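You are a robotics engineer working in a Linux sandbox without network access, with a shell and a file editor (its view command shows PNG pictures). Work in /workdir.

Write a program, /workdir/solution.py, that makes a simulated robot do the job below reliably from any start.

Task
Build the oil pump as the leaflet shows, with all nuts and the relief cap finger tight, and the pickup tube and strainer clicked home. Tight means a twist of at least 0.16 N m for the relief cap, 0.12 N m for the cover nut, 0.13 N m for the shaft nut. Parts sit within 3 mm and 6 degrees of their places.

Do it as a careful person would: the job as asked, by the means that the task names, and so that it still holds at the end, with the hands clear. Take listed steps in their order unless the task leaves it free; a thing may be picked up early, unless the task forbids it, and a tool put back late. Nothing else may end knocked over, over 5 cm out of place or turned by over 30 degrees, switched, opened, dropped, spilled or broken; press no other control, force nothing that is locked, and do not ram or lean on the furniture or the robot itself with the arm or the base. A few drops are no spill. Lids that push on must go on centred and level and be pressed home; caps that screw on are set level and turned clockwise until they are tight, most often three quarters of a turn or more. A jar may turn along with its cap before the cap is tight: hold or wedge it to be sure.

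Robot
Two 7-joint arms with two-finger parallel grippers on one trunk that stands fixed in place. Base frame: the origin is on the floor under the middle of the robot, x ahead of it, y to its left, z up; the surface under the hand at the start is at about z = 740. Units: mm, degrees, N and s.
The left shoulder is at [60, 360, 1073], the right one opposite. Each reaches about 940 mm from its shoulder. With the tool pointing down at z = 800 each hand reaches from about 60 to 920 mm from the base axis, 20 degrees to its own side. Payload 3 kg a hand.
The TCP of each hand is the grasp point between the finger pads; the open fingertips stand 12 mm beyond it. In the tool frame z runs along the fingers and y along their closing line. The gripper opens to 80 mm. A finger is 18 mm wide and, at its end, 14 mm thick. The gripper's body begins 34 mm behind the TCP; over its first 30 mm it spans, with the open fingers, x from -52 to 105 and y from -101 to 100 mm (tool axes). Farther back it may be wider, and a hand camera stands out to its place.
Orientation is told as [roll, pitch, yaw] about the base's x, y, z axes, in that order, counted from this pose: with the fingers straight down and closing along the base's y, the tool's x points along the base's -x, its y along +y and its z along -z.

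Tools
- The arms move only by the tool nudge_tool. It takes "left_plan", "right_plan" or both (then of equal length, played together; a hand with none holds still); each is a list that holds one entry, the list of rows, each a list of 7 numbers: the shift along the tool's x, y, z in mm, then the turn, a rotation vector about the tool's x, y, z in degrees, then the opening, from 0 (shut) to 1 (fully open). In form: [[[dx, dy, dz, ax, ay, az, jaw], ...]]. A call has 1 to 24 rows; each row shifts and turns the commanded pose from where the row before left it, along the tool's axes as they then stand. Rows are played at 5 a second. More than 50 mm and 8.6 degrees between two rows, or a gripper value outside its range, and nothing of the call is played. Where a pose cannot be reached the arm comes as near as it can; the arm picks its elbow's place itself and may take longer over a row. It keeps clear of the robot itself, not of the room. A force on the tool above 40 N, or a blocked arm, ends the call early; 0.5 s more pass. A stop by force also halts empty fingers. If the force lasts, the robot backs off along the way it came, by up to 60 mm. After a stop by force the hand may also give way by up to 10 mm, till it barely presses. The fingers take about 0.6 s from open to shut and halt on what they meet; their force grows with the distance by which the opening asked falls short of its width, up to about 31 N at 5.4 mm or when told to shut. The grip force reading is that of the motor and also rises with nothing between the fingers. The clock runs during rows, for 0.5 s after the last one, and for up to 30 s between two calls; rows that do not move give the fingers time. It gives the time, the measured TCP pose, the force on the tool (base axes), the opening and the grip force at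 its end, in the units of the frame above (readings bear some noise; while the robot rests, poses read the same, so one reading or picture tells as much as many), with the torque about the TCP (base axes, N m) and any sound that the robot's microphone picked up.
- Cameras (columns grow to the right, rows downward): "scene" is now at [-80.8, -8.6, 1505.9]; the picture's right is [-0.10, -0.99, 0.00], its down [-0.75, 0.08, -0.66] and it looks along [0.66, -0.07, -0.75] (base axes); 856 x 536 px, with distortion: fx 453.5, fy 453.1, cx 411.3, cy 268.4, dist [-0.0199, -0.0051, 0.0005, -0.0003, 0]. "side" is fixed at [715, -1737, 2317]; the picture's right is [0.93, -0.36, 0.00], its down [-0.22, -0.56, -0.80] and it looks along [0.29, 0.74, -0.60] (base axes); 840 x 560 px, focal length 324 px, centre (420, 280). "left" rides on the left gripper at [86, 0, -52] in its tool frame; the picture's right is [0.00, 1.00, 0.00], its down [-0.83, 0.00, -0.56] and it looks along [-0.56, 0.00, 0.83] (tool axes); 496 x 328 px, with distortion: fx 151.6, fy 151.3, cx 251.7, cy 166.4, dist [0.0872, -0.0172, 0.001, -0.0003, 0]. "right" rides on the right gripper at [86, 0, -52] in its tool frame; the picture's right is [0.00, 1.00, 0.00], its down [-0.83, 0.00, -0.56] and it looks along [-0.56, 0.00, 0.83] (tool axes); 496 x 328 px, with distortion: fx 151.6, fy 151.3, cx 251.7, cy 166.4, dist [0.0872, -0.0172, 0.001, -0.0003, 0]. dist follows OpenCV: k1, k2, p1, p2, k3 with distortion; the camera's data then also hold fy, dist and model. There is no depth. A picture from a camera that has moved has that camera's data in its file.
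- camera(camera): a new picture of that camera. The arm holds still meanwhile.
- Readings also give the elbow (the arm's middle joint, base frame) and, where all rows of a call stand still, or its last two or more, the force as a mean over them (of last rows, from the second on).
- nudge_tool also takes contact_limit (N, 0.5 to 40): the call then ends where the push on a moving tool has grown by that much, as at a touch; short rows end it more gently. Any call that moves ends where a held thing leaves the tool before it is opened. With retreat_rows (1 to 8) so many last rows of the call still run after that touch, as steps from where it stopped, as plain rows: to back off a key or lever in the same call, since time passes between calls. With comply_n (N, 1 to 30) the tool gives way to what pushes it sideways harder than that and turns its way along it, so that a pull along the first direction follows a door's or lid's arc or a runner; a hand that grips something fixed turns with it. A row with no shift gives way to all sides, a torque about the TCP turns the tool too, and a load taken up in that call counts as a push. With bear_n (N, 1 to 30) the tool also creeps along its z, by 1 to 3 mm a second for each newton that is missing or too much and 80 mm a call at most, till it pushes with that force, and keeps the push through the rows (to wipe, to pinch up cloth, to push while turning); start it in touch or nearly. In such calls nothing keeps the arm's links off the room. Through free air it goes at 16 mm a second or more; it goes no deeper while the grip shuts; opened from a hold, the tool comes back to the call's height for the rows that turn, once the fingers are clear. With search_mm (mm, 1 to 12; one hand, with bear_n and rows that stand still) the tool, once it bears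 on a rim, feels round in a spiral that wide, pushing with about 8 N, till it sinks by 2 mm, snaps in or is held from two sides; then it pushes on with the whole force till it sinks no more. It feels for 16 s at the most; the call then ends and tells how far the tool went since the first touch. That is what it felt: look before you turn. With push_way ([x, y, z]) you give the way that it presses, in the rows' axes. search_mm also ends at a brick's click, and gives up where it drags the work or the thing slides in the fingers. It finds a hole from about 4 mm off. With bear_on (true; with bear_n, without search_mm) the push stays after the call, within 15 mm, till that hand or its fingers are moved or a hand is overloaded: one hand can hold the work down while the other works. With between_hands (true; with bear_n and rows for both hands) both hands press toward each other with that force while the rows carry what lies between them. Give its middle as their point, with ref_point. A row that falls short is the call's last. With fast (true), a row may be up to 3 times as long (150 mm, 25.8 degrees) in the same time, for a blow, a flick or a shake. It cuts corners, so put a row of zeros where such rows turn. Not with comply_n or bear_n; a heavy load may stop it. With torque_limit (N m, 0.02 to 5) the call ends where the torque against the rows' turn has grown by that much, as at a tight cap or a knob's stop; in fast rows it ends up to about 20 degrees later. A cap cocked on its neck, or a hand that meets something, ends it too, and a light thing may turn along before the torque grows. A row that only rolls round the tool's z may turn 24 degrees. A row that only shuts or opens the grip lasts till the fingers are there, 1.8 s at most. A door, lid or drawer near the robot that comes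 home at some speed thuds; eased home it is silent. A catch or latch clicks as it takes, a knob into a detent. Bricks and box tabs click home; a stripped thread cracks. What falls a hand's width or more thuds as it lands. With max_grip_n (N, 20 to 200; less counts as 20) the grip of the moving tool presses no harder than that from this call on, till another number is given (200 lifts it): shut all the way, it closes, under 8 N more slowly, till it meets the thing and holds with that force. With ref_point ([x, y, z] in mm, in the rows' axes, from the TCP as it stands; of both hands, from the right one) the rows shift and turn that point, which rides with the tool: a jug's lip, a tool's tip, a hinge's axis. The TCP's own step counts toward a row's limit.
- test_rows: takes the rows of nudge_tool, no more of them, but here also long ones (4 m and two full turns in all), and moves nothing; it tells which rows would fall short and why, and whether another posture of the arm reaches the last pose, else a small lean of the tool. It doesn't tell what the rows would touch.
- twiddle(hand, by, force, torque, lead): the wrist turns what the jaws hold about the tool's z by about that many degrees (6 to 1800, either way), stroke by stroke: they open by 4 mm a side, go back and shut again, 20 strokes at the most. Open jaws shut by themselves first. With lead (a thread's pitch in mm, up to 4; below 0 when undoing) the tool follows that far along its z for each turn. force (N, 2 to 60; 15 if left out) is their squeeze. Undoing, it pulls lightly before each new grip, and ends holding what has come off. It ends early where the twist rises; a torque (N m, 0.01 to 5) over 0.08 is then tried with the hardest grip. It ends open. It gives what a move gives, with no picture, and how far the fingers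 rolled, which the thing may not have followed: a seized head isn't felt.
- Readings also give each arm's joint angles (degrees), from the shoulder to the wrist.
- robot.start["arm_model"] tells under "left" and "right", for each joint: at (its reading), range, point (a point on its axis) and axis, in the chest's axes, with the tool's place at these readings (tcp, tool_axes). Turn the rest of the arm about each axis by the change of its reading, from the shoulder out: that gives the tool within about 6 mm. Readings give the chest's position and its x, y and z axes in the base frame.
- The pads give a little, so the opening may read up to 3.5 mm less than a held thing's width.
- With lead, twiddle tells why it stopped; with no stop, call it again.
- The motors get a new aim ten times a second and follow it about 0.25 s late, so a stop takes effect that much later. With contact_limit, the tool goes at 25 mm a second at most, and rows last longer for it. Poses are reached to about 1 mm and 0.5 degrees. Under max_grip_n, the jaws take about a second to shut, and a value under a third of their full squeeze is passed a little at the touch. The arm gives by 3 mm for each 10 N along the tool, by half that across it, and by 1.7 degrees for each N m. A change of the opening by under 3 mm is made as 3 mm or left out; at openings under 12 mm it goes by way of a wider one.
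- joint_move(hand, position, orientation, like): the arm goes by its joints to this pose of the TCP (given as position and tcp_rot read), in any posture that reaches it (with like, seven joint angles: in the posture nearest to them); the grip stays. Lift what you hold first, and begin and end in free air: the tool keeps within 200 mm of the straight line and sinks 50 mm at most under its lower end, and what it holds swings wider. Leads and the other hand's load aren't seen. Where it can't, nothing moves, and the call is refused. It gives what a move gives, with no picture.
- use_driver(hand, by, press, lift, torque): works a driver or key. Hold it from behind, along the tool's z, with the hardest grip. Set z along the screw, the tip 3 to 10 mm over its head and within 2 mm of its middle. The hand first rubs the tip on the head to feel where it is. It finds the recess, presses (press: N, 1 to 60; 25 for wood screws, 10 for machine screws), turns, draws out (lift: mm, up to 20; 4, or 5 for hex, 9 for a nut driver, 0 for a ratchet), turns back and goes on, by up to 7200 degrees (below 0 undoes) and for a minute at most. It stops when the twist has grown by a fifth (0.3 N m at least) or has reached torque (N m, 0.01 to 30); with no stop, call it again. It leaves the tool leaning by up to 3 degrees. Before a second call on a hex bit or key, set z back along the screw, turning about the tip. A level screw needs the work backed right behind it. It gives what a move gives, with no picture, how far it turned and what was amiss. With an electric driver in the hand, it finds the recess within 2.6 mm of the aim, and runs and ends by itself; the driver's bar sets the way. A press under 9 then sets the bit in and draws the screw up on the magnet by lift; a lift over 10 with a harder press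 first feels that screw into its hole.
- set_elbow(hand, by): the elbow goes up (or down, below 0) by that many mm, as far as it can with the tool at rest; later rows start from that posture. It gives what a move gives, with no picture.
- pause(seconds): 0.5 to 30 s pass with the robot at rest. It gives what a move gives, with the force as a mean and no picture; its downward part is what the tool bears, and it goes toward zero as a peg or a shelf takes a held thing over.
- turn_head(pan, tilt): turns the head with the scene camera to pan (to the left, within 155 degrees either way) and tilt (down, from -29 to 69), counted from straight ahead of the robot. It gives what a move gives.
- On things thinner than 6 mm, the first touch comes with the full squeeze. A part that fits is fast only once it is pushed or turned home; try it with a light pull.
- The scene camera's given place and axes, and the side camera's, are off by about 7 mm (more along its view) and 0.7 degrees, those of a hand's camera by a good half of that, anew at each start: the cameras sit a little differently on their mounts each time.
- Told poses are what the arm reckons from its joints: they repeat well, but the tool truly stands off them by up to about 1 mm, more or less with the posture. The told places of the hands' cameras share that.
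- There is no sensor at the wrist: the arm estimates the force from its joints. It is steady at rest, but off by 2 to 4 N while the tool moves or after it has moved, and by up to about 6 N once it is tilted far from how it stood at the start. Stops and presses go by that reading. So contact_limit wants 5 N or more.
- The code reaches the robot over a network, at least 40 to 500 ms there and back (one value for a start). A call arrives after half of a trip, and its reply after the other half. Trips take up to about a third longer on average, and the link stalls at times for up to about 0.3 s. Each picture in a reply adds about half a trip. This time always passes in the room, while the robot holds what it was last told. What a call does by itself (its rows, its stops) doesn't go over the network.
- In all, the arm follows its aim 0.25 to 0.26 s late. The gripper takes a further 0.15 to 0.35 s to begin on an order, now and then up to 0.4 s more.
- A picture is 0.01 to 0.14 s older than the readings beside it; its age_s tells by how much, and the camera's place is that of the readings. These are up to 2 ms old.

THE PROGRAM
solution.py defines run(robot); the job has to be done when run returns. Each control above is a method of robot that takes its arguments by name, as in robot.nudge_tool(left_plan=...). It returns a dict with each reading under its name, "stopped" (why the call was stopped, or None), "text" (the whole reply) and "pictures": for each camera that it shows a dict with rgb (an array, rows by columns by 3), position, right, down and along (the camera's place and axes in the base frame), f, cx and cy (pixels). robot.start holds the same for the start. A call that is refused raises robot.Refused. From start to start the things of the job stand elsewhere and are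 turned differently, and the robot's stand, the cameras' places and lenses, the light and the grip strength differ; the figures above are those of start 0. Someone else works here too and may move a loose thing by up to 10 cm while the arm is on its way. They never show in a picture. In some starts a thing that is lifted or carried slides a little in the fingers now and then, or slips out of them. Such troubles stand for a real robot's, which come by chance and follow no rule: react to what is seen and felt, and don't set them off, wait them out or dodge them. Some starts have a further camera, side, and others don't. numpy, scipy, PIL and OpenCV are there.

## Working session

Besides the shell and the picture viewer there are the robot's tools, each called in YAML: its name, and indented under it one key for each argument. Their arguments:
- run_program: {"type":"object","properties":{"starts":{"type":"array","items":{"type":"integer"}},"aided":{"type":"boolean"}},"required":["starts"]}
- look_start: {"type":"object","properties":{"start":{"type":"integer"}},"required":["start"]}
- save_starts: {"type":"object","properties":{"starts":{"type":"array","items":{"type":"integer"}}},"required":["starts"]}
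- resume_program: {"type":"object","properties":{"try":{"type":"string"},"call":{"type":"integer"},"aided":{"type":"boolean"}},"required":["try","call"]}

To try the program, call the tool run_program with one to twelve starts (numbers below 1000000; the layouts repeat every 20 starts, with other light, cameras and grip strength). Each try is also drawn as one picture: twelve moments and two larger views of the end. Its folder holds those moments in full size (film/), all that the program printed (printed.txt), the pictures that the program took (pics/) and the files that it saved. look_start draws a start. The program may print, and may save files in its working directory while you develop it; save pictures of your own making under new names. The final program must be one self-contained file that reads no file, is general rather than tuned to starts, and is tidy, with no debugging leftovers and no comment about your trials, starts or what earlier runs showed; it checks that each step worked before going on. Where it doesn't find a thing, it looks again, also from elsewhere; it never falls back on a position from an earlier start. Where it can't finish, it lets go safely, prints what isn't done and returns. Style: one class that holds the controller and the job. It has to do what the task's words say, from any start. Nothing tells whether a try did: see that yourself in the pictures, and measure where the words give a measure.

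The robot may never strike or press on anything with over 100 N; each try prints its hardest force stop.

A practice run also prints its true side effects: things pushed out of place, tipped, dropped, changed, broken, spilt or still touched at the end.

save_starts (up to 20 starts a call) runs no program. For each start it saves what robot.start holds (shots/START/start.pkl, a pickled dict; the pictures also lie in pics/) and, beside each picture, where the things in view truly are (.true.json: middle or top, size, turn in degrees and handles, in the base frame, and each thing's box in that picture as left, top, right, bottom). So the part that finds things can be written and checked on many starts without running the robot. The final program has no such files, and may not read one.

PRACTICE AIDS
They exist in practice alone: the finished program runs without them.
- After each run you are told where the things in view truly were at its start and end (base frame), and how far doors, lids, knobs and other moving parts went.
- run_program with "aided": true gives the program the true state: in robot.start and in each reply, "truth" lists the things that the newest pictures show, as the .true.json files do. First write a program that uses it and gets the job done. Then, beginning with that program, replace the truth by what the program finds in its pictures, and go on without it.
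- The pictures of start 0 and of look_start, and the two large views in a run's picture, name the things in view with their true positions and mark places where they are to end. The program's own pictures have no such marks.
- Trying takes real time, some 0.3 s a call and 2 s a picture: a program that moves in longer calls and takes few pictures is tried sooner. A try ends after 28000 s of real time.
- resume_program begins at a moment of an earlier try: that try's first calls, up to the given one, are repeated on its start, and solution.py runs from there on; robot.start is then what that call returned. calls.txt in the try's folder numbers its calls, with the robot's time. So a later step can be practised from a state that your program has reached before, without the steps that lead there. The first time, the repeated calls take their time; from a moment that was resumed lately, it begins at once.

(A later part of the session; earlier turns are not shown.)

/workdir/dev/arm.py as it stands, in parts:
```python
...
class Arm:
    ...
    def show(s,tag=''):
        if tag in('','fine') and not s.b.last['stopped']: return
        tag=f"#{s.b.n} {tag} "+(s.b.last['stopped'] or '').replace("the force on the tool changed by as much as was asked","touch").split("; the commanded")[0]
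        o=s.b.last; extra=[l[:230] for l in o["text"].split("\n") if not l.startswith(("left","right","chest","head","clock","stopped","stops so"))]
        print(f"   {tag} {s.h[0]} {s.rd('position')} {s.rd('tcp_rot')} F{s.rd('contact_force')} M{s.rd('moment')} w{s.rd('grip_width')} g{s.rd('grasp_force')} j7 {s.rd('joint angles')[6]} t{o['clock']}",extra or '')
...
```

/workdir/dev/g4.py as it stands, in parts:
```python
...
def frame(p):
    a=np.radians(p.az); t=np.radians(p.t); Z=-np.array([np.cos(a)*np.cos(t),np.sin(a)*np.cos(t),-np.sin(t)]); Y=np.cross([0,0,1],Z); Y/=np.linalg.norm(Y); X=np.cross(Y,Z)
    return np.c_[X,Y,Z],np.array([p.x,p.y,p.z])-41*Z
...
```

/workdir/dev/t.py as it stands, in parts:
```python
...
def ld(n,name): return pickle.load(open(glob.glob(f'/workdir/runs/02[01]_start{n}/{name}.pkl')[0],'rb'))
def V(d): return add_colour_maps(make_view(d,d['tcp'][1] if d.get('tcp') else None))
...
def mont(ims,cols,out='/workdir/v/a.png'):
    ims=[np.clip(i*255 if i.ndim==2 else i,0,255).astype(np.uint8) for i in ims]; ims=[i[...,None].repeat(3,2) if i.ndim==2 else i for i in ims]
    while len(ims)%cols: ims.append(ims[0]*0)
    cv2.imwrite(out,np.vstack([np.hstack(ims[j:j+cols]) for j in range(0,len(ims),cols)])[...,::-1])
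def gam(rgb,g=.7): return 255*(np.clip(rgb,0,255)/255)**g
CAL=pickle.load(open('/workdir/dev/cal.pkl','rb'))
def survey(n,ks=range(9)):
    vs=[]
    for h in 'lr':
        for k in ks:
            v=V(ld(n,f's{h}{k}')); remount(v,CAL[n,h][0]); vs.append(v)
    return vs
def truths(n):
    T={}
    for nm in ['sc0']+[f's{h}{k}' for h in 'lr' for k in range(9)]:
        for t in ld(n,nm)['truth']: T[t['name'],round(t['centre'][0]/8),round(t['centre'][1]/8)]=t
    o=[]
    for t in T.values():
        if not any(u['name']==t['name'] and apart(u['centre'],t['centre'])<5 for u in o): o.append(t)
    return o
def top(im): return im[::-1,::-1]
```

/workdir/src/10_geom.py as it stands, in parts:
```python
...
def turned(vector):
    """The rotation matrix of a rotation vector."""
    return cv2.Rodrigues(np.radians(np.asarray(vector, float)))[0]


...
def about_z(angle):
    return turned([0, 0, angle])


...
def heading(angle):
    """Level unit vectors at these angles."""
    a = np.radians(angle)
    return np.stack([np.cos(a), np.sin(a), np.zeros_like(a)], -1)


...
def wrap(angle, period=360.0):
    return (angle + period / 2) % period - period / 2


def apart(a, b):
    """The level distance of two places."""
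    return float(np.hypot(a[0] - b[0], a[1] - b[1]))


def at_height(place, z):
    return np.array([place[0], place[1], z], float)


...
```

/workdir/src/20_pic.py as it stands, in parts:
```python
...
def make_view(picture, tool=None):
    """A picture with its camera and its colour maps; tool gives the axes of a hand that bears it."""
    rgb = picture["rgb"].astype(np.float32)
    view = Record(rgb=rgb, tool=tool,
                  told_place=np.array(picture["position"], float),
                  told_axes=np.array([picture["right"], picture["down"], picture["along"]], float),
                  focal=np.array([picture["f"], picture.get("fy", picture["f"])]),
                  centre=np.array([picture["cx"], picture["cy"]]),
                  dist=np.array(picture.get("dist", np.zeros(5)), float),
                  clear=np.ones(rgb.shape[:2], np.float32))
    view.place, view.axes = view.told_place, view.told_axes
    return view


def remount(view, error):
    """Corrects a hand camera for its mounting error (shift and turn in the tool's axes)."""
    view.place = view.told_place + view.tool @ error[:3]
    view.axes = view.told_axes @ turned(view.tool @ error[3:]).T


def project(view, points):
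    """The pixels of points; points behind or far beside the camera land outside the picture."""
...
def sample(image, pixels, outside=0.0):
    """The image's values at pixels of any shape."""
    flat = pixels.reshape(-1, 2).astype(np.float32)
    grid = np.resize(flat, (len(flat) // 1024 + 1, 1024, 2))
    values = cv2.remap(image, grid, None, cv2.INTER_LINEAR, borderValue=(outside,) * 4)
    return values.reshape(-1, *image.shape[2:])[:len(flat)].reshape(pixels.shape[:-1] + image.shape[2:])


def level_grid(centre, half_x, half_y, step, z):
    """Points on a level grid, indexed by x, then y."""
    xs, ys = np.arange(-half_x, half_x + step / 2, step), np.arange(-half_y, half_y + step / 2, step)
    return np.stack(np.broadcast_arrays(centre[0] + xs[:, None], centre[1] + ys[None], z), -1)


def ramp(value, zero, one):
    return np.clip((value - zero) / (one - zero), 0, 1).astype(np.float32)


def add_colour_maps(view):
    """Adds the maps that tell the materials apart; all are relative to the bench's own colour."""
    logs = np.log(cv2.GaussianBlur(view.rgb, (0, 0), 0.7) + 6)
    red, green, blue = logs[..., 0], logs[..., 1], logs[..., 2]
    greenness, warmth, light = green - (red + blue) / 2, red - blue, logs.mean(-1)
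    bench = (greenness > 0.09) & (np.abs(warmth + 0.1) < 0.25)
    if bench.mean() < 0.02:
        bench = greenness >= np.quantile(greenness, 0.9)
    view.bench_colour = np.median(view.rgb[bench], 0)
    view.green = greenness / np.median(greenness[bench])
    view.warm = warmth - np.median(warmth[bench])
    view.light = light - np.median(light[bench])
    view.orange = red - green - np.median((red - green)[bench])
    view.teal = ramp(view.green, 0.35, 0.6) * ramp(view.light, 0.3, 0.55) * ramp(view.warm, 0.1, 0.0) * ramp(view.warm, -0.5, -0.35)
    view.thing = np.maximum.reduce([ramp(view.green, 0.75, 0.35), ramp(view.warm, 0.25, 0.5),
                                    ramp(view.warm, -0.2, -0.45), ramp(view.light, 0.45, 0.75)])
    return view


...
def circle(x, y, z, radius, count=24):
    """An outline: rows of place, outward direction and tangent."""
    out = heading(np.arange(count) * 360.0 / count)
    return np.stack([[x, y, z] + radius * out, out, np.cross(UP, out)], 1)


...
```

View /workdir/v/a.png

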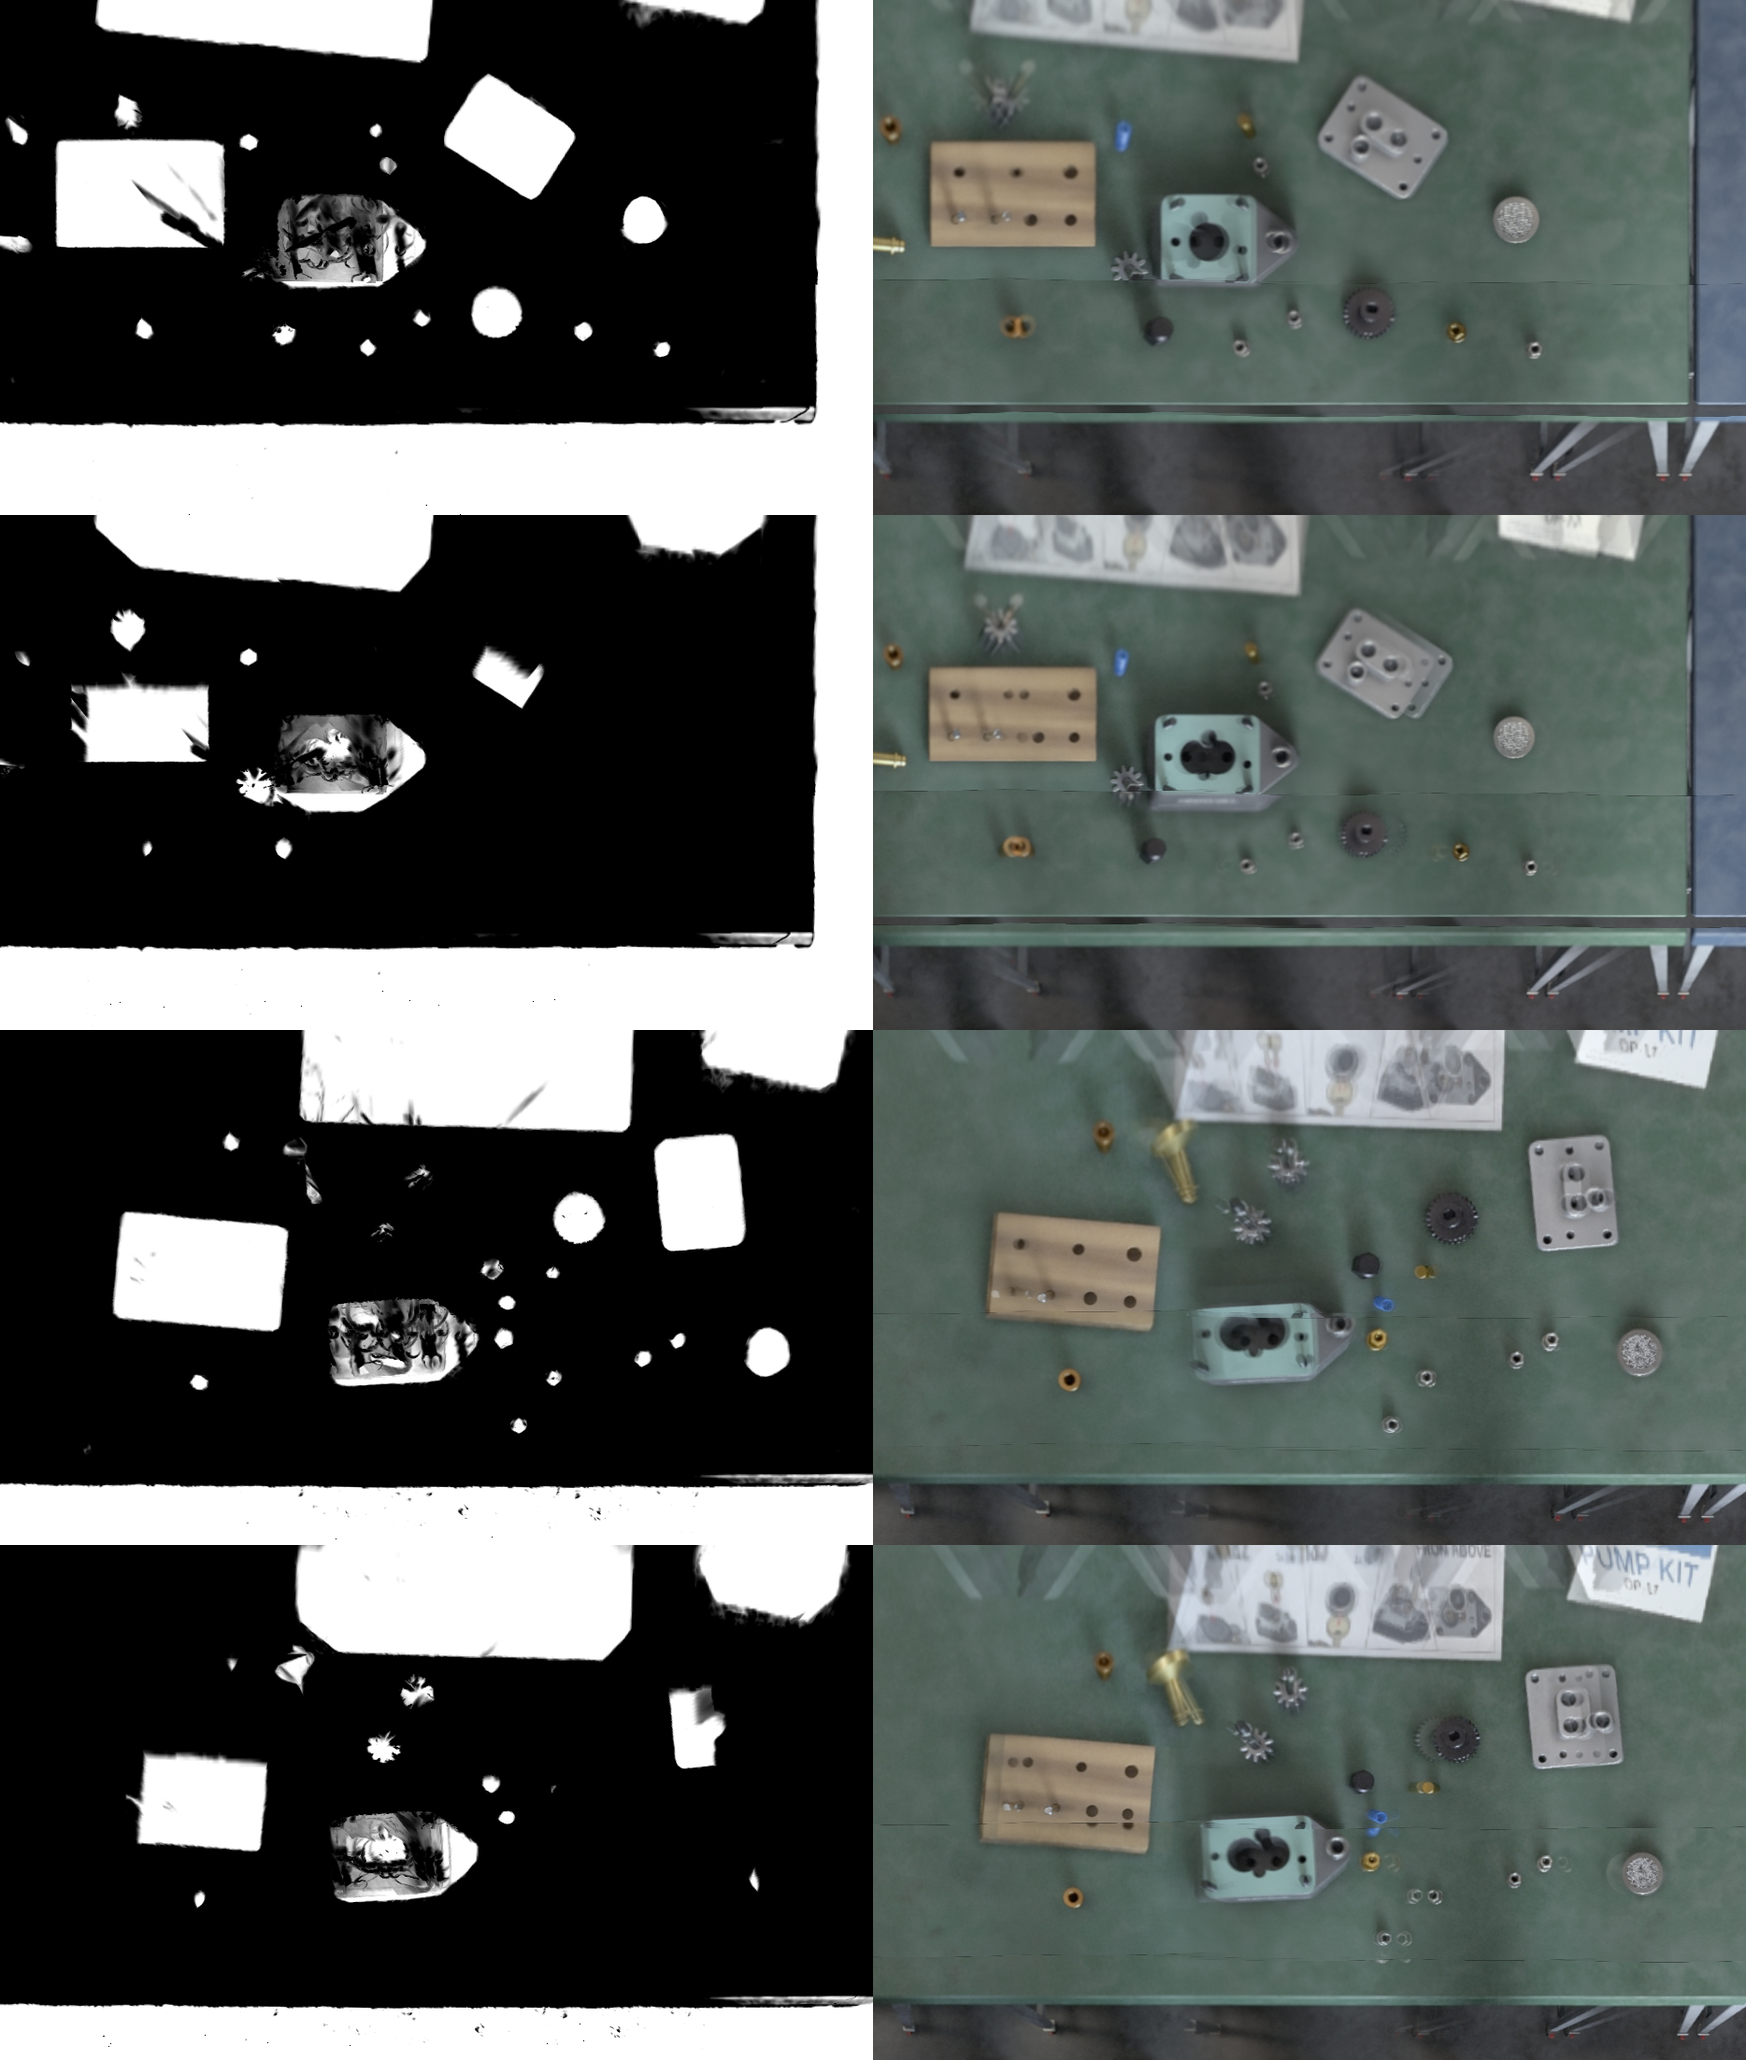

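```bash
cd /workdir; cat > dev/p5.py <<'E'
exec(open('/workdir/dev/t.py').read())
import collections
S=collections.defaultdict(list)
RR={'dowel':(4,786),'long-shaft gear':(15,772),'short-shaft gear':(15,772),'relief plunger':(6.5,760),'relief spring':(6,765),'flanged bush':(11,763),'drive gear':(28,750),'relief cap':(13,765),'cover nut':(9,747),'shaft nut':(11,747),'pump cover':(45,750)}
names=set()
for n in range(20,40):
    vs=survey(n); T=truths(n)
    for t in T:
        names.add(t['name'])
        if t['tilt'] and 'tube' not in t['name'] or t['foot_top_z'][0] not in(740,744): print(n,t)
        r,z=RR.get(t['name'],(25,752) if 'strainer' in t['name'] else (6,760))
        g=level_grid(t['centre'],r,r,1.,z).reshape(-1,3); g=g[np.hypot(*(g[:,:2]-t['centre'][:2]).T)<=r]
        near=sorted([v for v in vs if sample(v.clear,project(v,g)).min()>.99],key=lambda v:apart(v.place,t['centre']))[:3]
        f=[]
        for v in near:
            px=project(v,g); w=sample(v.thing,px)+1e-6
            f.append([w.mean()]+[np.average(sample(m,px),weights=w) for m in(v.green,v.warm,v.orange,v.light)]+[sample(v.light,px).std()])
        S[t['name']].append(np.mean(f,0))
    print(n,len(T),end='; ')
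print(names)
for k,v in S.items(): v=np.array(v); print(f'{k:18}',len(v),'min',v.min(0),'max',v.max(0), 'ratio',(v[:,3]/v[:,2]).min().round(2),(v[:,3]/v[:,2]).max().round(2))
print([t for t in truths(21) if 'short' in t['name'] or 'tube' in t['name']])
E
python3 dev/p5.py
```

```text
20 16; 21 {'name': 'short-shaft gear', 'centre': [672.0, 62.0, 759.0], 'size': [42.0, 41.0, 66.0], 'yaw': 82.0, 'tilt': 113, 'foot_top_z': [727.0, 791.0]}
21 16; 22 17; 23 16; 24 16; 25 16; 26 16; 27 16; 28 16; 29 16; 30 16; 31 16; 32 16; 33 16; 34 16; 35 16; 36 16; 37 16; 38 17; 39 16; {'long-shaft gear', 'flanged bush', 'relief plunger', 'oil pump body', 'cover nut', 'relief spring', 'short-shaft gear', 'relief cap', 'pump cover', 'drive gear', 'shaft nut', 'dowel'}
oil pump body      20 min [ 0.37 -0.19 -0.05  0.07 -1.82  0.2 ] max [ 1.    0.42  0.09  0.22 -0.52  0.78] ratio -245.92 73.25
dowel              40 min [ 0.96 -0.21  0.09  0.21  0.11  0.09] max [1.   0.2  0.4  0.34 0.91 0.22] ratio 0.85 2.26
long-shaft gear    20 min [ 0.78 -0.13  0.07  0.18 -0.1   0.29] max [0.99 0.18 0.21 0.26 0.34 0.51] ratio 1.21 2.64
short-shaft gear   20 min [ 0.84 -0.15  0.07  0.19 -0.08  0.22] max [1.   0.19 0.2  0.24 0.37 0.44] ratio 1.21 2.64
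relief plunger     20 min [ 0.89  0.94  0.62  0.32 -0.23  0.18] max [1.   1.79 1.09 0.44 0.31 0.35] ratio 0.38 0.51
relief spring      20 min [ 1.   -0.7  -1.05 -0.32 -0.08  0.11] max [ 1.   -0.05 -0.75 -0.16  0.48  0.33] ratio 0.21 0.31
pump cover         20 min [ 0.99 -0.27  0.07  0.21  0.25  0.27] max [1.   0.04 0.11 0.23 0.56 0.58] ratio 1.96 3.02
flanged bush       40 min [ 0.97  0.33  0.96  0.52 -0.63  0.26] max [1.   0.93 1.15 0.65 0.1  0.84] ratio 0.51 0.59
drive gear         20 min [ 0.99 -0.47  0.01  0.21 -0.75  0.23] max [ 1.   -0.08  0.14  0.27 -0.37  0.4 ] ratio 1.83 35.42
relief cap         20 min [ 0.97 -0.43 -0.02  0.16 -1.05  0.16] max [ 1.    0.02  0.11  0.25 -0.26  0.4 ] ratio -28.51 128.59
cover nut          80 min [ 0.91 -0.09  0.09  0.19 -0.16  0.19] max [1.   0.23 0.2  0.24 0.38 0.72] ratio 1.22 2.09
shaft nut          2 min [ 0.99  1.37  0.95  0.41 -0.34  0.41] max [ 0.99  1.45  1.04  0.44 -0.09  0.56] ratio 0.42 0.43
[{'name': 'short-shaft gear', 'centre': [672.0, 62.0, 759.0], 'size': [42.0, 41.0, 66.0], 'yaw': 82.0, 'tilt': 113, 'foot_top_z': [727.0, 791.0]}]
```

```bash
cd /workdir; python3 - <<'E'
s=open('src/20_pic.py').read()
a=s.index("    view.warm = warmth"); b=s.index("    return view\n\n\ndef find_pattern")
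s=s[:a]+'''    view.warm = warmth - np.median(warmth[bench]) - 0.12
    view.light = light - np.median(light[bench])
    view.orange = red - green - np.median((red - green)[bench]) - 0.21
    view.maps = {"grey": ramp(view.green, 0.8, 0.3) * ramp(np.abs(view.warm), 0.4, 0.2),
                 "warm": ramp(view.warm, 0.15, 0.5),
                 "blue": ramp(view.warm, -0.3, -0.65)}
    view.thing = np.maximum.reduce(list(view.maps.values()))
'''+s[b:]
s=s.replace('''    view.green = greenness / np.median(greenness[bench])
''','''    view.green = greenness / np.median(greenness[bench])
''')
open('src/20_pic.py','w').write(s)
E
cat > src/40_parts.py <<'E'

# --------------------------------------------------------------------------- the loose parts
# A part's frame has the origin under its foot and z up its axis. Its shape is a list of convex pieces.

def drum(z0, z1, radius, top_radius=None, corners=20, x=0.0, y=0.0):
    ring = heading(np.arange(corners) * 360.0 / corners)
    return np.vstack([radius * ring + [x, y, z0], (top_radius or radius) * ring + [x, y, z1]])


def hexagon(z0, z1, across_flats):
    """A hexagon with its corners on the x axis, so that fingers closing along y meet its flats."""
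    return drum(z0, z1, across_flats / np.sqrt(3), corners=6)


def block(low, high):
    return np.array(list(itertools.product(*zip(low, high))), float)


def teeth(z0, z1):
    return [drum(z0, z1, 13)] + [block((10, -2.2, z0), (21, 2.2, z1)) @ about_z(36 * k).T for k in range(10)]


def kind(count, colour, shape, period=0, seen=None, light=(-9, 9), hue=(-9, 9), lies=(), **grip):
    """A kind of part.

    period: the turn after which it looks the same (0: round). seen: the pieces that show their own colour
    when it stands, as polished flanks mirror the bench. light, hue: its mean brightness and hue.
    lies: the tilts at which it can rest when it has fallen over.
    """
    corners = np.vstack(shape)
    return Record(count=count, colour=colour, shape=shape, period=period, seen=seen or shape, light=light, hue=hue,
                  lies=lies, height=corners[:, 2].max(), radius=np.hypot(corners[:, 0], corners[:, 1]).max(), **grip)


BRASS, COPPER = (0.0, 0.31), (0.31, 0.7)
KINDS = {
    "rack": kind(1, "warm", [block((-105, -65, 0), (105, 65, 14))], 180),
    "dowel": kind(2, "grey", [drum(0, 42, 5)], seen=[drum(40, 42, 4.7)], lies=(90,)),
    "short gear": kind(1, "grey", teeth(8, 32) + [drum(0, 66, 7)], 36, [drum(28, 32, 18), drum(63, 66, 7)], lies=(90, 113)),
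    "long gear": kind(1, "grey", teeth(8, 32) + [drum(0, 85, 7), drum(85, 100, 5)], 36,
                      [drum(28, 32, 18), drum(84, 100, 5.5)], lies=(90, 103)),
    "plunger": kind(1, "warm", [drum(0, 26, 8)], hue=BRASS, lies=(90,)),
    "spring": kind(1, "blue", [drum(0, 36, 7.5)], lies=(90,)),
    "relief cap": kind(1, "grey", [hexagon(0, 21, 30), drum(21, 31, 14)], 60, light=(-9, -0.15), lies=(90, 180)),
    "cover": kind(1, "grey", [block((-68, -50, 0), (68, 50, 10)), block((-33, -16, 10), (33, 16, 22))], 180, light=(0.1, 9)),
    "bush": kind(2, "warm", [drum(0, 17, 10), drum(17, 25, 13)], hue=COPPER, lies=(80, 180)),
    "cover nut": kind(4, "grey", [drum(0, 3, 11), hexagon(3, 11, 16)], light=(-0.3, 9), lies=(180,)),
    "drive gear": kind(1, "grey", [drum(0, 10, 32), drum(10, 20, 15)], light=(-9, -0.15), lies=(180,)),
    "shaft nut": kind(1, "warm", [drum(0, 3, 13), hexagon(3, 11, 19)], hue=BRASS, lies=(180,)),
    "tube": kind(1, "warm", [drum(0, 60, 9), drum(13, 16, 13), drum(60, 72, 9, 26.5), drum(72, 82, 26.5)], hue=BRASS,
                 lies=(77.1, 180)),
    "strainer": kind(1, "grey", [drum(0, 12, 29)], light=(0.0, 9)),
}


def make_part(name, middle, yaw=0.0, tilt=0.0, floor=TABLE):
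    """A part that rests on the floor with the middle of its axis over a place; its axis leans toward yaw."""
    axes = about_z(yaw) @ turned([0, tilt, 0])
    lowest = (np.vstack(KINDS[name].shape) @ axes[2]).min()
    foot = at_height(np.asarray(middle[:2]) - axes[:2, 2] * KINDS[name].height / 2, floor - lowest)
    return Record(name=name, kind=KINDS[name], foot=foot, axes=axes, yaw=yaw, tilt=tilt, floor=floor, score=0.0)


def along_axis(part, height):
    return part.foot + height * part.axes[:, 2]


def middle_of(part):
    return along_axis(part, part.kind.height / 2)


def pieces_of(part, pieces=None):
    return [piece @ part.axes.T + part.foot for piece in pieces or part.kind.shape]


def silhouette(view, pieces, margin):
    """The share of each pixel that the pieces cover, in a window with a margin, and the window's corner."""
    pixels = [project(view, piece) for piece in pieces]
    low = np.floor(np.vstack(pixels).min(0) - margin)
    size = np.ceil(np.vstack(pixels).max(0) + margin - low).astype(int) + 1
    if size.max() > 700:
        return None, low
    fine = np.zeros(size[::-1] * 3, np.uint8)
    for corners in pixels:
        cv2.fillConvexPoly(fine, cv2.convexHull(np.rint(((corners - low) * 3 + 1) * 16).astype(np.int32)), 255, 8, 4)
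    return cv2.resize(fine, tuple(size), interpolation=cv2.INTER_AREA).astype(np.float32) / 255, low


def window(image, low, shape):
    """The part of an image that begins at a corner; beyond the picture it is 0."""
    shift = np.array([[1, 0, -low[0]], [0, 1, -low[1]]], np.float32)
    return cv2.warpAffine(image, shift, shape[::-1], flags=cv2.INTER_NEAREST)


def match_part(views, part, reach, pieces=None, band=3.0):
    """Shifts a part by up to reach to where its silhouettes match the views best, and scores it (1: perfectly)."""
    pieces = pieces_of(part, pieces or (part.kind.seen if part.tilt == 0 else None))
    anchor = np.mean([piece.mean(0) for piece in pieces], 0)
    shifts = level_grid((0, 0), reach, reach, reach / 12, 0.0)
    total, weights = np.zeros(shifts.shape[:2]), 1e-6
    for view in views:
        moves = project(view, anchor + shifts) - project(view, anchor)
        blur = band * view.focal[0] / max((anchor - view.place) @ view.axes[2], 30.0)
        mask, low = silhouette(view, pieces, 2 * blur + 2)
        if mask is None or (window(view.clear, low, mask.shape) * mask).sum() < 0.8 * mask.sum():
            continue
        pad = int(min(np.abs(moves).max(), 80)) + 2
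        shape = (mask.shape[0] + 2 * pad, mask.shape[1] + 2 * pad)
        kernel = cv2.GaussianBlur(mask, (0, 0), 0.7) - cv2.GaussianBlur(mask, (0, 0), blur + 0.7)
        kernel *= window(view.clear, low, mask.shape)
        kernel /= (kernel * mask).sum() + 1e-6
        match = cv2.matchTemplate(window(view.maps[part.kind.colour], low - pad, shape), kernel, cv2.TM_CCORR)
        weight = ((view.place - anchor)[2] / np.linalg.norm(view.place - anchor)) ** 2
        total += weight * sample(match, moves + pad)
        weights += weight
    peak = np.maximum(total - (total.max() - 0.03 * weights), 0)
    peak *= np.linalg.norm(shifts - shifts.reshape(-1, 3)[total.argmax()], axis=-1) < 4
    found = Record(**vars(part))
    found.foot = part.foot + np.tensordot(peak, shifts, 2) / peak.sum()
    found.score = float(total.max() / weights)
    return found


def colour_fit(views, part):
    """How well (0 to 1) the brightness and hue at a part's place suit its kind."""
    sums = np.full(4, 1e-6)
    for view in views:
        mask, low = silhouette(view, pieces_of(part), 1)
        if mask is not None:
            mask = mask * window(view.maps[part.kind.colour] * view.clear, low, mask.shape)
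            sums += [mask.sum()] + [(mask * window(m, low, mask.shape)).sum() for m in (view.light, view.warm, view.orange)]
    light, hue = sums[1] / sums[0], sums[3] / sums[2]
    off = max(part.kind.light[0] - light, light - part.kind.light[1], 0) / 0.5
    if part.kind.colour == "warm":
        off += max(part.kind.hue[0] - hue, hue - part.kind.hue[1], 0) / 0.15
    part.dbg = light, hue
    return max(1 - off, 0.3)


def views_of(views, place, count):
    """The views that show a place most steeply."""
    showing = [view for view in views if sample(view.clear, project(view, place)) > 0.99]
    return sorted(showing, key=lambda view: apart(view.place, place) / (view.place[2] - place[2]))[:count]


def best_pose(views, name, near, reach, tilts, floor=TABLE):
    """The best match of a kind near a place, over these tilts and all turns that show."""
    period, trials = KINDS[name].period, []
    for tilt in tilts:
        step = 15 if tilt % 180 else 6
        yaws = range(0, 360, step) if tilt % 180 else range(0, period, step) if period > 36 else [0]
        found = max((match_part(views, make_part(name, near, yaw, tilt, floor), reach) for yaw in yaws),
                    key=lambda part: part.score)
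        if len(yaws) > 1:
            found = max((match_part(views, make_part(name, middle_of(found), found.yaw + turn, tilt, floor), 5)
                         for turn in np.linspace(-step, step, 9) * 0.67), key=lambda part: part.score)
        trials.append(found)
    found = max(trials, key=lambda part: part.score)
    found.score *= colour_fit(views, found)
    return found


def solid_map(views, grid, colour=None):
    """How surely (0 to 1) something is at each point: nearly all views must show a thing there."""
    lowest = np.ones((2,) + grid.shape[:2], np.float32)
    for view in views:
        shown = view.maps[colour] if colour else view.thing
        seen = sample(np.maximum(shown, 1 - view.clear), project(view, grid), 1.0)
        lowest = np.minimum(lowest[0], seen), np.minimum(lowest[1], np.maximum(lowest[0], seen))
    return (lowest[0] + lowest[1]) / 2

E
cat > dev/p6.py <<'E'
exec(open('/workdir/dev/t.py').read())
NM={'long-shaft gear':'long gear','short-shaft gear':'short gear','relief plunger':'plunger','relief spring':'spring','flanged bush':'bush','pump cover':'cover'}
import collections
S=collections.defaultdict(list)
for n in range(20,40,2):
    vs=survey(n); T=truths(n); t0=time.time()
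    for t in T:
        nm=NM.get(t['name'],t['name'])
        if nm not in KINDS: continue
        c=np.array(t['centre']); vv=views_of(vs,c,6); fl=744 if nm=='dowel' else 740
        p=best_pose(vv,nm,c+[3,-2,0],12,[0],fl)
        oth=[(best_pose(vv,k,c,12,[0]).score,k) for k,K in KINDS.items() if K.colour==KINDS[nm].colour and k not in(nm,'rack','cover','dowel')]+[(0,'')]
        S[nm].append((p.score,*(middle_of(p)-c)[:2],*p.dbg,max(oth)[0],max(oth)[1],wrap(p.yaw-t['yaw'],KINDS[nm].period or 1)))
    print(n,round(time.time()-t0,1),end='; ')
print()
for k,v in S.items():
    a=np.array([r[:6] for r in v]); print(f'{k:11} score {a[:,0].min():.2f}..{a[:,0].max():.2f} err {np.hypot(a[:,1],a[:,2]).mean():.1f} {np.hypot(a[:,1],a[:,2]).max():.1f} light {a[:,3].min():.2f}..{a[:,3].max():.2f} hue {a[:,4].min():.2f}..{a[:,4].max():.2f} margin {(a[:,0]-a[:,5]).min():.2f}',set(r[6] for r in v),np.round([r[7] for r in v]) if KINDS[k].period>36 else '')
E
python3 dev/p6.py
```

```text
20 1.1; 22 0.9; 24 1.1; 26 1.2; 28 1.1; 30 1.2; 32 1.2; 34 1.1; 36 1.1; 38 1.1; 
dowel       score 0.67..0.82 err 1.0 2.2 light 0.28..0.67 hue 0.38..0.95 margin 0.55 {'short gear', 'cover nut', 'strainer', 'long gear'} 
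long gear   score 0.23..0.51 err 2.1 4.0 light -0.04..0.10 hue 0.55..0.91 margin 0.01 {'short gear', 'cover nut'} 
short gear  score 0.37..0.51 err 1.4 2.5 light -0.22..0.14 hue 0.55..1.20 margin 0.04 {'cover nut', 'relief cap', 'long gear'} 
plunger     score 0.64..0.80 err 1.2 2.8 light -0.31..-0.02 hue 0.14..0.17 margin 0.32 {'shaft nut'} 
spring      score 0.72..0.83 err 1.0 2.3 light 0.09..0.32 hue 0.43..0.47 margin 0.72 {''} 
cover       score 0.45..0.58 err 3.3 5.3 light 0.34..0.58 hue -1.56..0.16 margin 0.36 {'short gear', 'long gear'} [ 1. -1.  0.  0. -1.  1. -1. -0.  0. -1.]
bush        score 0.64..0.87 err 1.2 2.4 light -0.47..-0.17 hue 0.33..0.38 margin 0.24 {'shaft nut', 'plunger'} 
drive gear  score 0.70..0.78 err 1.1 1.6 light -0.77..-0.41 hue -0.31..0.15 margin 0.37 {'relief cap'} 
relief cap  score 0.39..0.56 err 1.4 2.8 light -1.08..-0.51 hue 0.27..0.51 margin 0.09 {'short gear', 'long gear'} [ 25.  28. -28.  26. -19. -25. -26. -30.  28.  13.]
cover nut   score 0.75..0.89 err 1.1 2.2 light -0.14..0.34 hue -7.86..10.47 margin 0.54 {'short gear', 'long gear', 'relief cap', 'strainer'} 
shaft nut   score 0.85..0.87 err 0.6 0.7 light -0.30..-0.13 hue 0.24..0.24 margin 0.43 {'plunger'} 
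```

```bash
cd /workdir; cat >> dev/t.py <<'E'
NM={'long-shaft gear':'long gear','short-shaft gear':'short gear','relief plunger':'plunger','relief spring':'spring','flanged bush':'bush','pump cover':'cover'}
def show(v,p,half=30,k=4,pieces=None,mp=None,dots=None):
    u=project(v,middle_of(p) if hasattr(p,'kind') else p); M=np.array([[k,0,half*k-k*u[0]],[0,k,half*k-k*u[1]]]); sz=(int(2*half*k),)*2
    im=gam(cv2.warpAffine(v.rgb if mp is None else mp[...,None].repeat(3,2)*255,M,sz,flags=cv2.INTER_CUBIC)).astype(np.uint8).copy()
    if hasattr(p,'kind'):
        for pc in pieces_of(p,pieces):
            q=project(v,pc)*k+M[:,2]; cv2.polylines(im,[cv2.convexHull((q*16).astype(np.int32))],True,(255,0,0),1,cv2.LINE_AA,4)
    if dots is not None:
        for q in project(v,dots)*k+M[:,2]:
            if np.abs(q).max()<5000: cv2.circle(im,(int(q[0]*16),int(q[1]*16)),16,(255,255,0),-1,cv2.LINE_AA,4)
    return top(im)
E
cat > dev/p7.py <<'E'
exec(open('/workdir/dev/t.py').read())
ims=[]
for n,nm,half,k in[(24,'relief cap',25,5),(28,'long gear',62.5,2),(22,'cover',100,1.25)]:
    vs=survey(n); t=[t for t in truths(n) if NM.get(t['name'],t['name'])==nm][0]; c=np.array(t['centre'])
    p=make_part(nm,c,t['yaw']+(30 if 'cap' in nm else 0)); vv=views_of(vs,c,6)
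    ims+=[show(v,p,half,k,p.kind.seen) for v in vv]+[show(v,p,half,k,p.kind.seen,v.maps['grey']) for v in vv]
mont(ims,6)
E
python3 dev/p7.py
```

```text
(no output)
```

View /workdir/v/a.png

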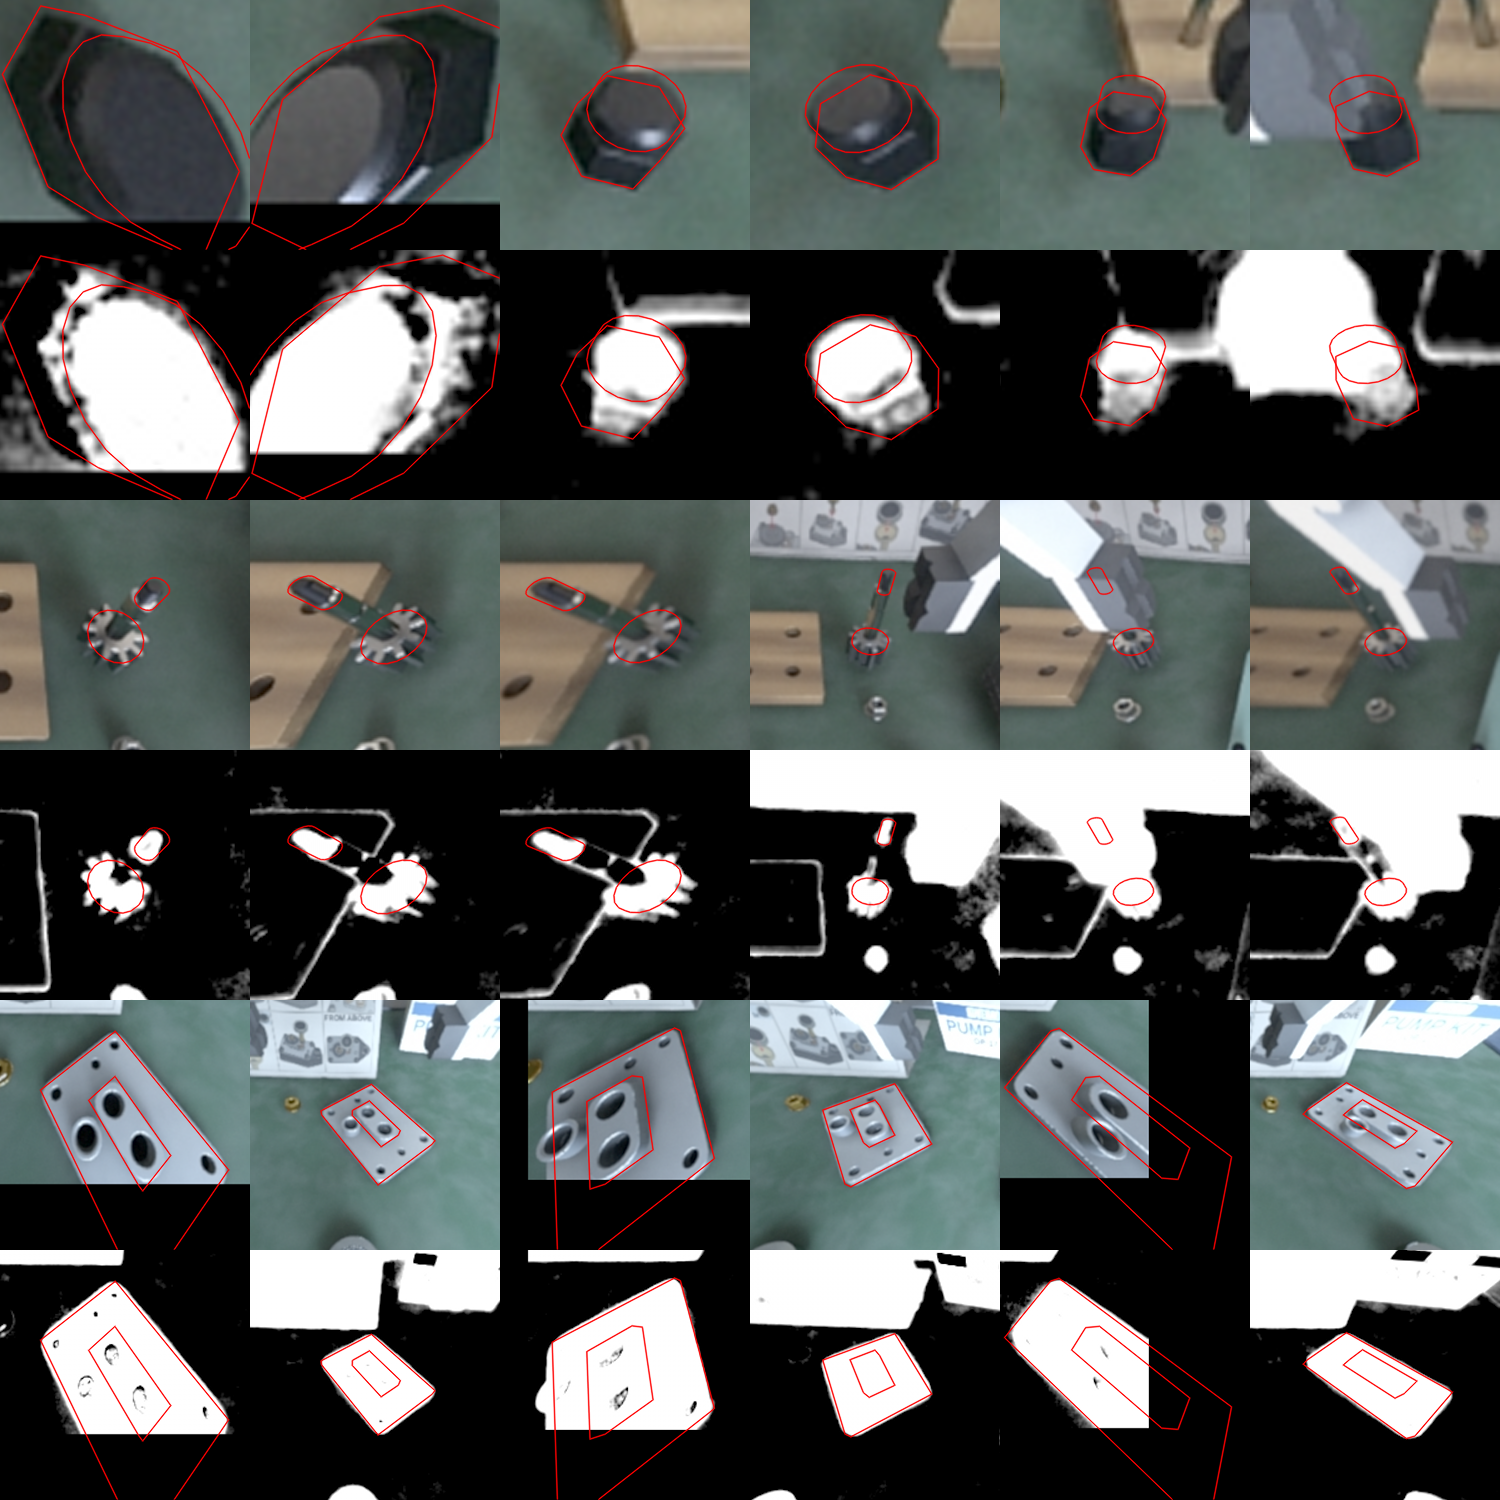

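```bash
cd /workdir; python3 - <<'E'
s=open('src/40_parts.py').read()
s=s.replace('''def kind(count, colour, shape, period=0, seen=None, light''','''def kind(count, colour, shape, period=0, seen=None, shaft=None, light''')
s=s.replace('''    when it stands, as polished flanks mirror the bench. light''','''    when it stands, as polished flanks mirror the bench; shaft: such a flank in front of them. light''')
s=s.replace("seen=seen or shape, light=light, hue=hue,\n                  lies=lies,","seen=seen, shaft=shaft, light=light, hue=hue,\n                  lies=lies,")
s=s.replace('''[drum(28, 32, 18), drum(63, 66, 7)], lies''','''[drum(30, 32, 17.5), drum(64, 66, 7)],
                       [drum(32, 56, 7)], lies''')
s=s.replace('''[drum(28, 32, 18), drum(84, 100, 5.5)], lies''','''[drum(30, 32, 17.5), drum(84, 100, 5.5)], [drum(32, 76, 7)], lies''')
s=s.replace('''drum(21, 31, 14)], 60, light=(-9, -0.15), lies=(90, 180)),''','''drum(21, 31, 14, 12)], 60,
                       [hexagon(19, 21, 30), drum(21, 31, 14, 12)], light=(-9, -0.35), lies=(90, 180)),''')
s=s.replace("block((-68, -50, 0), (68, 50, 10))","slab(70, 52, 8, 0, 10)")
s=s.replace('''def teeth(''','''def slab(half_x, half_y, corner, z0, z1):
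    return np.vstack([drum(z0, z1, corner, corners=8, x=sx * (half_x - corner), y=sy * (half_y - corner))
                      for sx in (-1, 1) for sy in (-1, 1)])


def teeth(''')
s=s.replace("BRASS, COPPER = (0.0, 0.31), (0.31, 0.7)","BRASS, COPPER = (0.0, 0.27), (0.3, 0.7)")
a=s.index('def silhouette'); b=s.index('def window')
s=s[:a]+'''def frame_round(view, pieces, margin):
    """The corner and shape of a window that holds the pieces' picture."""
    pixels = project(view, np.vstack(pieces))
    low = np.floor(pixels.min(0) - margin)
    return low, tuple(np.minimum(np.ceil(pixels.max(0) + margin - low).astype(int) + 1, 600)[::-1])


def silhouette(view, pieces, low, shape):
    """The share of each pixel of a window that the pieces cover."""
    fine = np.zeros((3 * shape[0], 3 * shape[1]), np.uint8)
    for piece in pieces:
        corners = np.rint(((project(view, piece) - low) * 3 + 1) * 16).astype(np.int32)
        cv2.fillConvexPoly(fine, cv2.convexHull(corners), 255, 8, 4)
    return cv2.resize(fine, shape[::-1], interpolation=cv2.INTER_AREA).astype(np.float32) / 255


'''+s[b:]
a=s.index('def match_part'); b=s.index('def views_of')
s=s[:a]+'''def match_part(views, part, reach, seen=None, band=3.0):
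    """Shifts a part by up to reach to where its silhouettes match the views best, and scores it (1: perfectly)."""
    seen = seen or (part.kind.seen if part.tilt == 0 else None)
    pieces = pieces_of(part, seen)
    anchor = np.mean([piece.mean(0) for piece in pieces], 0)
    shifts = level_grid((0, 0), reach, reach, min(reach / 12, 1.5), 0.0)
    total, weights = np.full(shifts.shape[:2], 0.0), 0.01
    for view in views:
        blur = band * view.focal[0] / max((anchor - view.place) @ view.axes[2], 30.0)
        low, shape = frame_round(view, pieces, 2 * blur + 2)
        mask, care = silhouette(view, pieces, low, shape), window(view.clear, low, shape)
        shown = (mask * care).sum() / (mask.sum() + 1e-6)
        if shown < 0.6:
            continue
        if seen:
            care *= 1 - np.maximum(silhouette(view, pieces_of(part), low, shape) - mask, 0) * 0.7
        if seen and part.kind.shaft:
            care *= 1 - silhouette(view, pieces_of(part, part.kind.shaft), low, shape)
        rim = (cv2.GaussianBlur(mask, (0, 0), 0.7) - cv2.GaussianBlur(mask, (0, 0), blur + 0.7)) * care
        inner, outer = np.maximum(rim, 0), np.maximum(-rim, 0)
        kernel = inner / (inner.sum() + 1e-6) - outer / (outer.sum() + 1e-6)
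        moves = project(view, anchor + shifts) - project(view, anchor)
        pad = int(min(np.abs(moves).max(), 80)) + 2
        image = window(view.maps[part.kind.colour], low - pad, (shape[0] + 2 * pad, shape[1] + 2 * pad))
        weight = (shown * (view.place - anchor)[2] / np.linalg.norm(view.place - anchor)) ** 2
        total += weight * sample(cv2.matchTemplate(image, kernel, cv2.TM_CCORR), moves + pad)
        weights += weight
    peak = np.maximum(total - (total.max() - 0.03 * weights), 0)
    peak *= np.linalg.norm(shifts - shifts.reshape(-1, 3)[total.argmax()], axis=-1) < 4
    found = Record(**vars(part))
    found.foot = part.foot + np.tensordot(peak, shifts, 2) / peak.sum()
    found.score = float(total.max() / weights)
    return found


def colour_fit(views, part):
    """How well (0 to 1) the brightness and hue at a part's place suit its kind."""
    sums, pieces = np.full(4, 1e-6), pieces_of(part)
    for view in views:
        low, shape = frame_round(view, pieces, 1)
        mask = silhouette(view, pieces, low, shape) * window(view.maps[part.kind.colour] * view.clear, low, shape)
        sums += [mask.sum()] + [(mask * window(m, low, shape)).sum() for m in (view.light, view.warm, view.orange)]
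    light, hue = sums[1] / sums[0], sums[3] / sums[2]
    off = max(part.kind.light[0] - light, light - part.kind.light[1], 0) / 0.5
    if part.kind.colour == "warm":
        off += max(part.kind.hue[0] - hue, hue - part.kind.hue[1], 0) / 0.15
    part.dbg = light, hue
    return max(1 - off, 0.3)


'''+s[b:]
open('src/40_parts.py','w').write(s)
E
cat > src/50_room.py <<'E'

# --------------------------------------------------------------------------- room for the gripper

def finger_pieces(opening):
    """The two fingers in the tool's frame."""
    y = opening / 2
    tip = block((-9, y, -8), (9, y + 14, 12))
    shank = np.vstack([block((-9, y + 2, -8), (9, y + 16, -8)), block((-11, y + 10, -35), (11, y + 29, -35))])
    return [piece * [1, side, 1] for piece in (tip, shank) for side in (1, -1)]


HAND_PIECES = [block((-21, -101, -64), (21, 101, -34.5)), block((-33, -101, -110), (33, 101, -50)),
               block((-53, -17, -110), (-21, 17, -44)), block((21, -22, -85), (106, 22, -44)),
               drum(-270, -110, 58, corners=10)]


def hide_gripper(view, opening):
    """Marks what the gripper covers in its own camera's picture."""
    covered = np.zeros(view.clear.shape, np.uint8)
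    for piece in finger_pieces(opening) + [block((-21, y, -36), (21, y + 50, -34.5)) for y in range(-100, 100, 50)]:
        corners = project(view, piece @ view.tool.T + view.tcp)
        cv2.fillConvexPoly(covered, cv2.convexHull(corners.astype(np.int32)), 1)
    view.clear = 1 - cv2.dilate(covered, np.ones((7, 7), np.uint8)).astype(np.float32)
    view.clear[-22:] = 0

E
python3 - <<'E'
s=open('/workdir/dev/t.py').read()
s=s.replace("v=V(ld(n,f's{h}{k}')); remount(v,CAL[n,h][0]); vs.append(v)","d=ld(n,f's{h}{k}'); v=V(d); v.tcp=d['tcp'][0]; remount(v,CAL[n,h][0]); hide_gripper(v,80); vs.append(v)")
open('/workdir/dev/t.py','w').write(s)
E
python3 dev/p6.py; cat > dev/p8.py <<'E'
exec(open('/workdir/dev/t.py').read())
ims=[]
for n,k in[(24,4),(37,12)]:
    v=survey(n)[k]; im=cv2.resize(gam(v.rgb),None,fx=2,fy=2,interpolation=cv2.INTER_CUBIC).clip(0,255).astype(np.uint8)
    for pc in finger_pieces(80)+HAND_PIECES[:1]:
        q=project(v,pc@v.tool.T+v.tcp)*2+.5; cv2.polylines(im,[cv2.convexHull(q.astype(np.int32))],True,(255,0,0),1,cv2.LINE_AA)
    im[...,2]=np.maximum(im[...,2],0); c=cv2.resize(v.clear,None,fx=2,fy=2); im[(c>.2)&(c<.8)]=(255,255,0); ims.append(im[330:])
mont(ims,1)
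E
python3 dev/p8.py
```

```text
20 1.5; 22 1.3; 24 1.4; 26 1.4; 28 1.3; 30 1.4; 32 1.4; 34 1.3; 36 1.4; 38 1.3; 
dowel       score 0.66..0.79 err 1.0 2.1 light 0.28..0.68 hue 0.38..0.78 margin 0.54 {'short gear', 'cover nut', 'long gear', 'strainer'} 
long gear   score 0.26..0.62 err 1.4 2.1 light -0.08..0.04 hue 0.55..1.51 margin 0.01 {'cover nut', 'short gear'} 
short gear  score 0.50..0.60 err 1.0 2.4 light -0.21..0.14 hue 0.55..1.26 margin 0.06 {'long gear'} 
plunger     score 0.70..0.78 err 1.2 2.8 light -0.30..-0.02 hue 0.14..0.17 margin 0.34 {'shaft nut'} 
spring      score 0.73..0.81 err 1.0 2.4 light 0.09..0.32 hue 0.43..0.47 margin 0.73 {''} 
cover       score 0.68..0.84 err 0.9 1.8 light 0.34..0.58 hue -0.73..0.20 margin 0.53 {'short gear', 'long gear'} [-1.  0.  0.  0. -0. -0.  0. -0.  0.  0.]
bush        score 0.69..0.85 err 1.2 2.4 light -0.47..-0.15 hue 0.33..0.38 margin 0.38 {'plunger', 'shaft nut'} 
drive gear  score 0.67..0.76 err 1.1 1.6 light -0.77..-0.45 hue -0.32..0.15 margin 0.33 {'relief cap', 'short gear'} 
relief cap  score 0.57..0.76 err 1.0 1.9 light -1.09..-0.51 hue 0.27..0.50 margin 0.30 {'short gear'} [ 21. -25.  29. -23. -28. -23. -25. -28. -25.  27.]
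cover nut   score 0.74..0.86 err 1.1 2.2 light -0.14..0.34 hue -7.93..10.43 margin 0.55 {'short gear', 'long gear'} 
shaft nut   score 0.83..0.84 err 0.6 0.7 light -0.30..-0.13 hue 0.24..0.24 margin 0.42 {'plunger'} 
```

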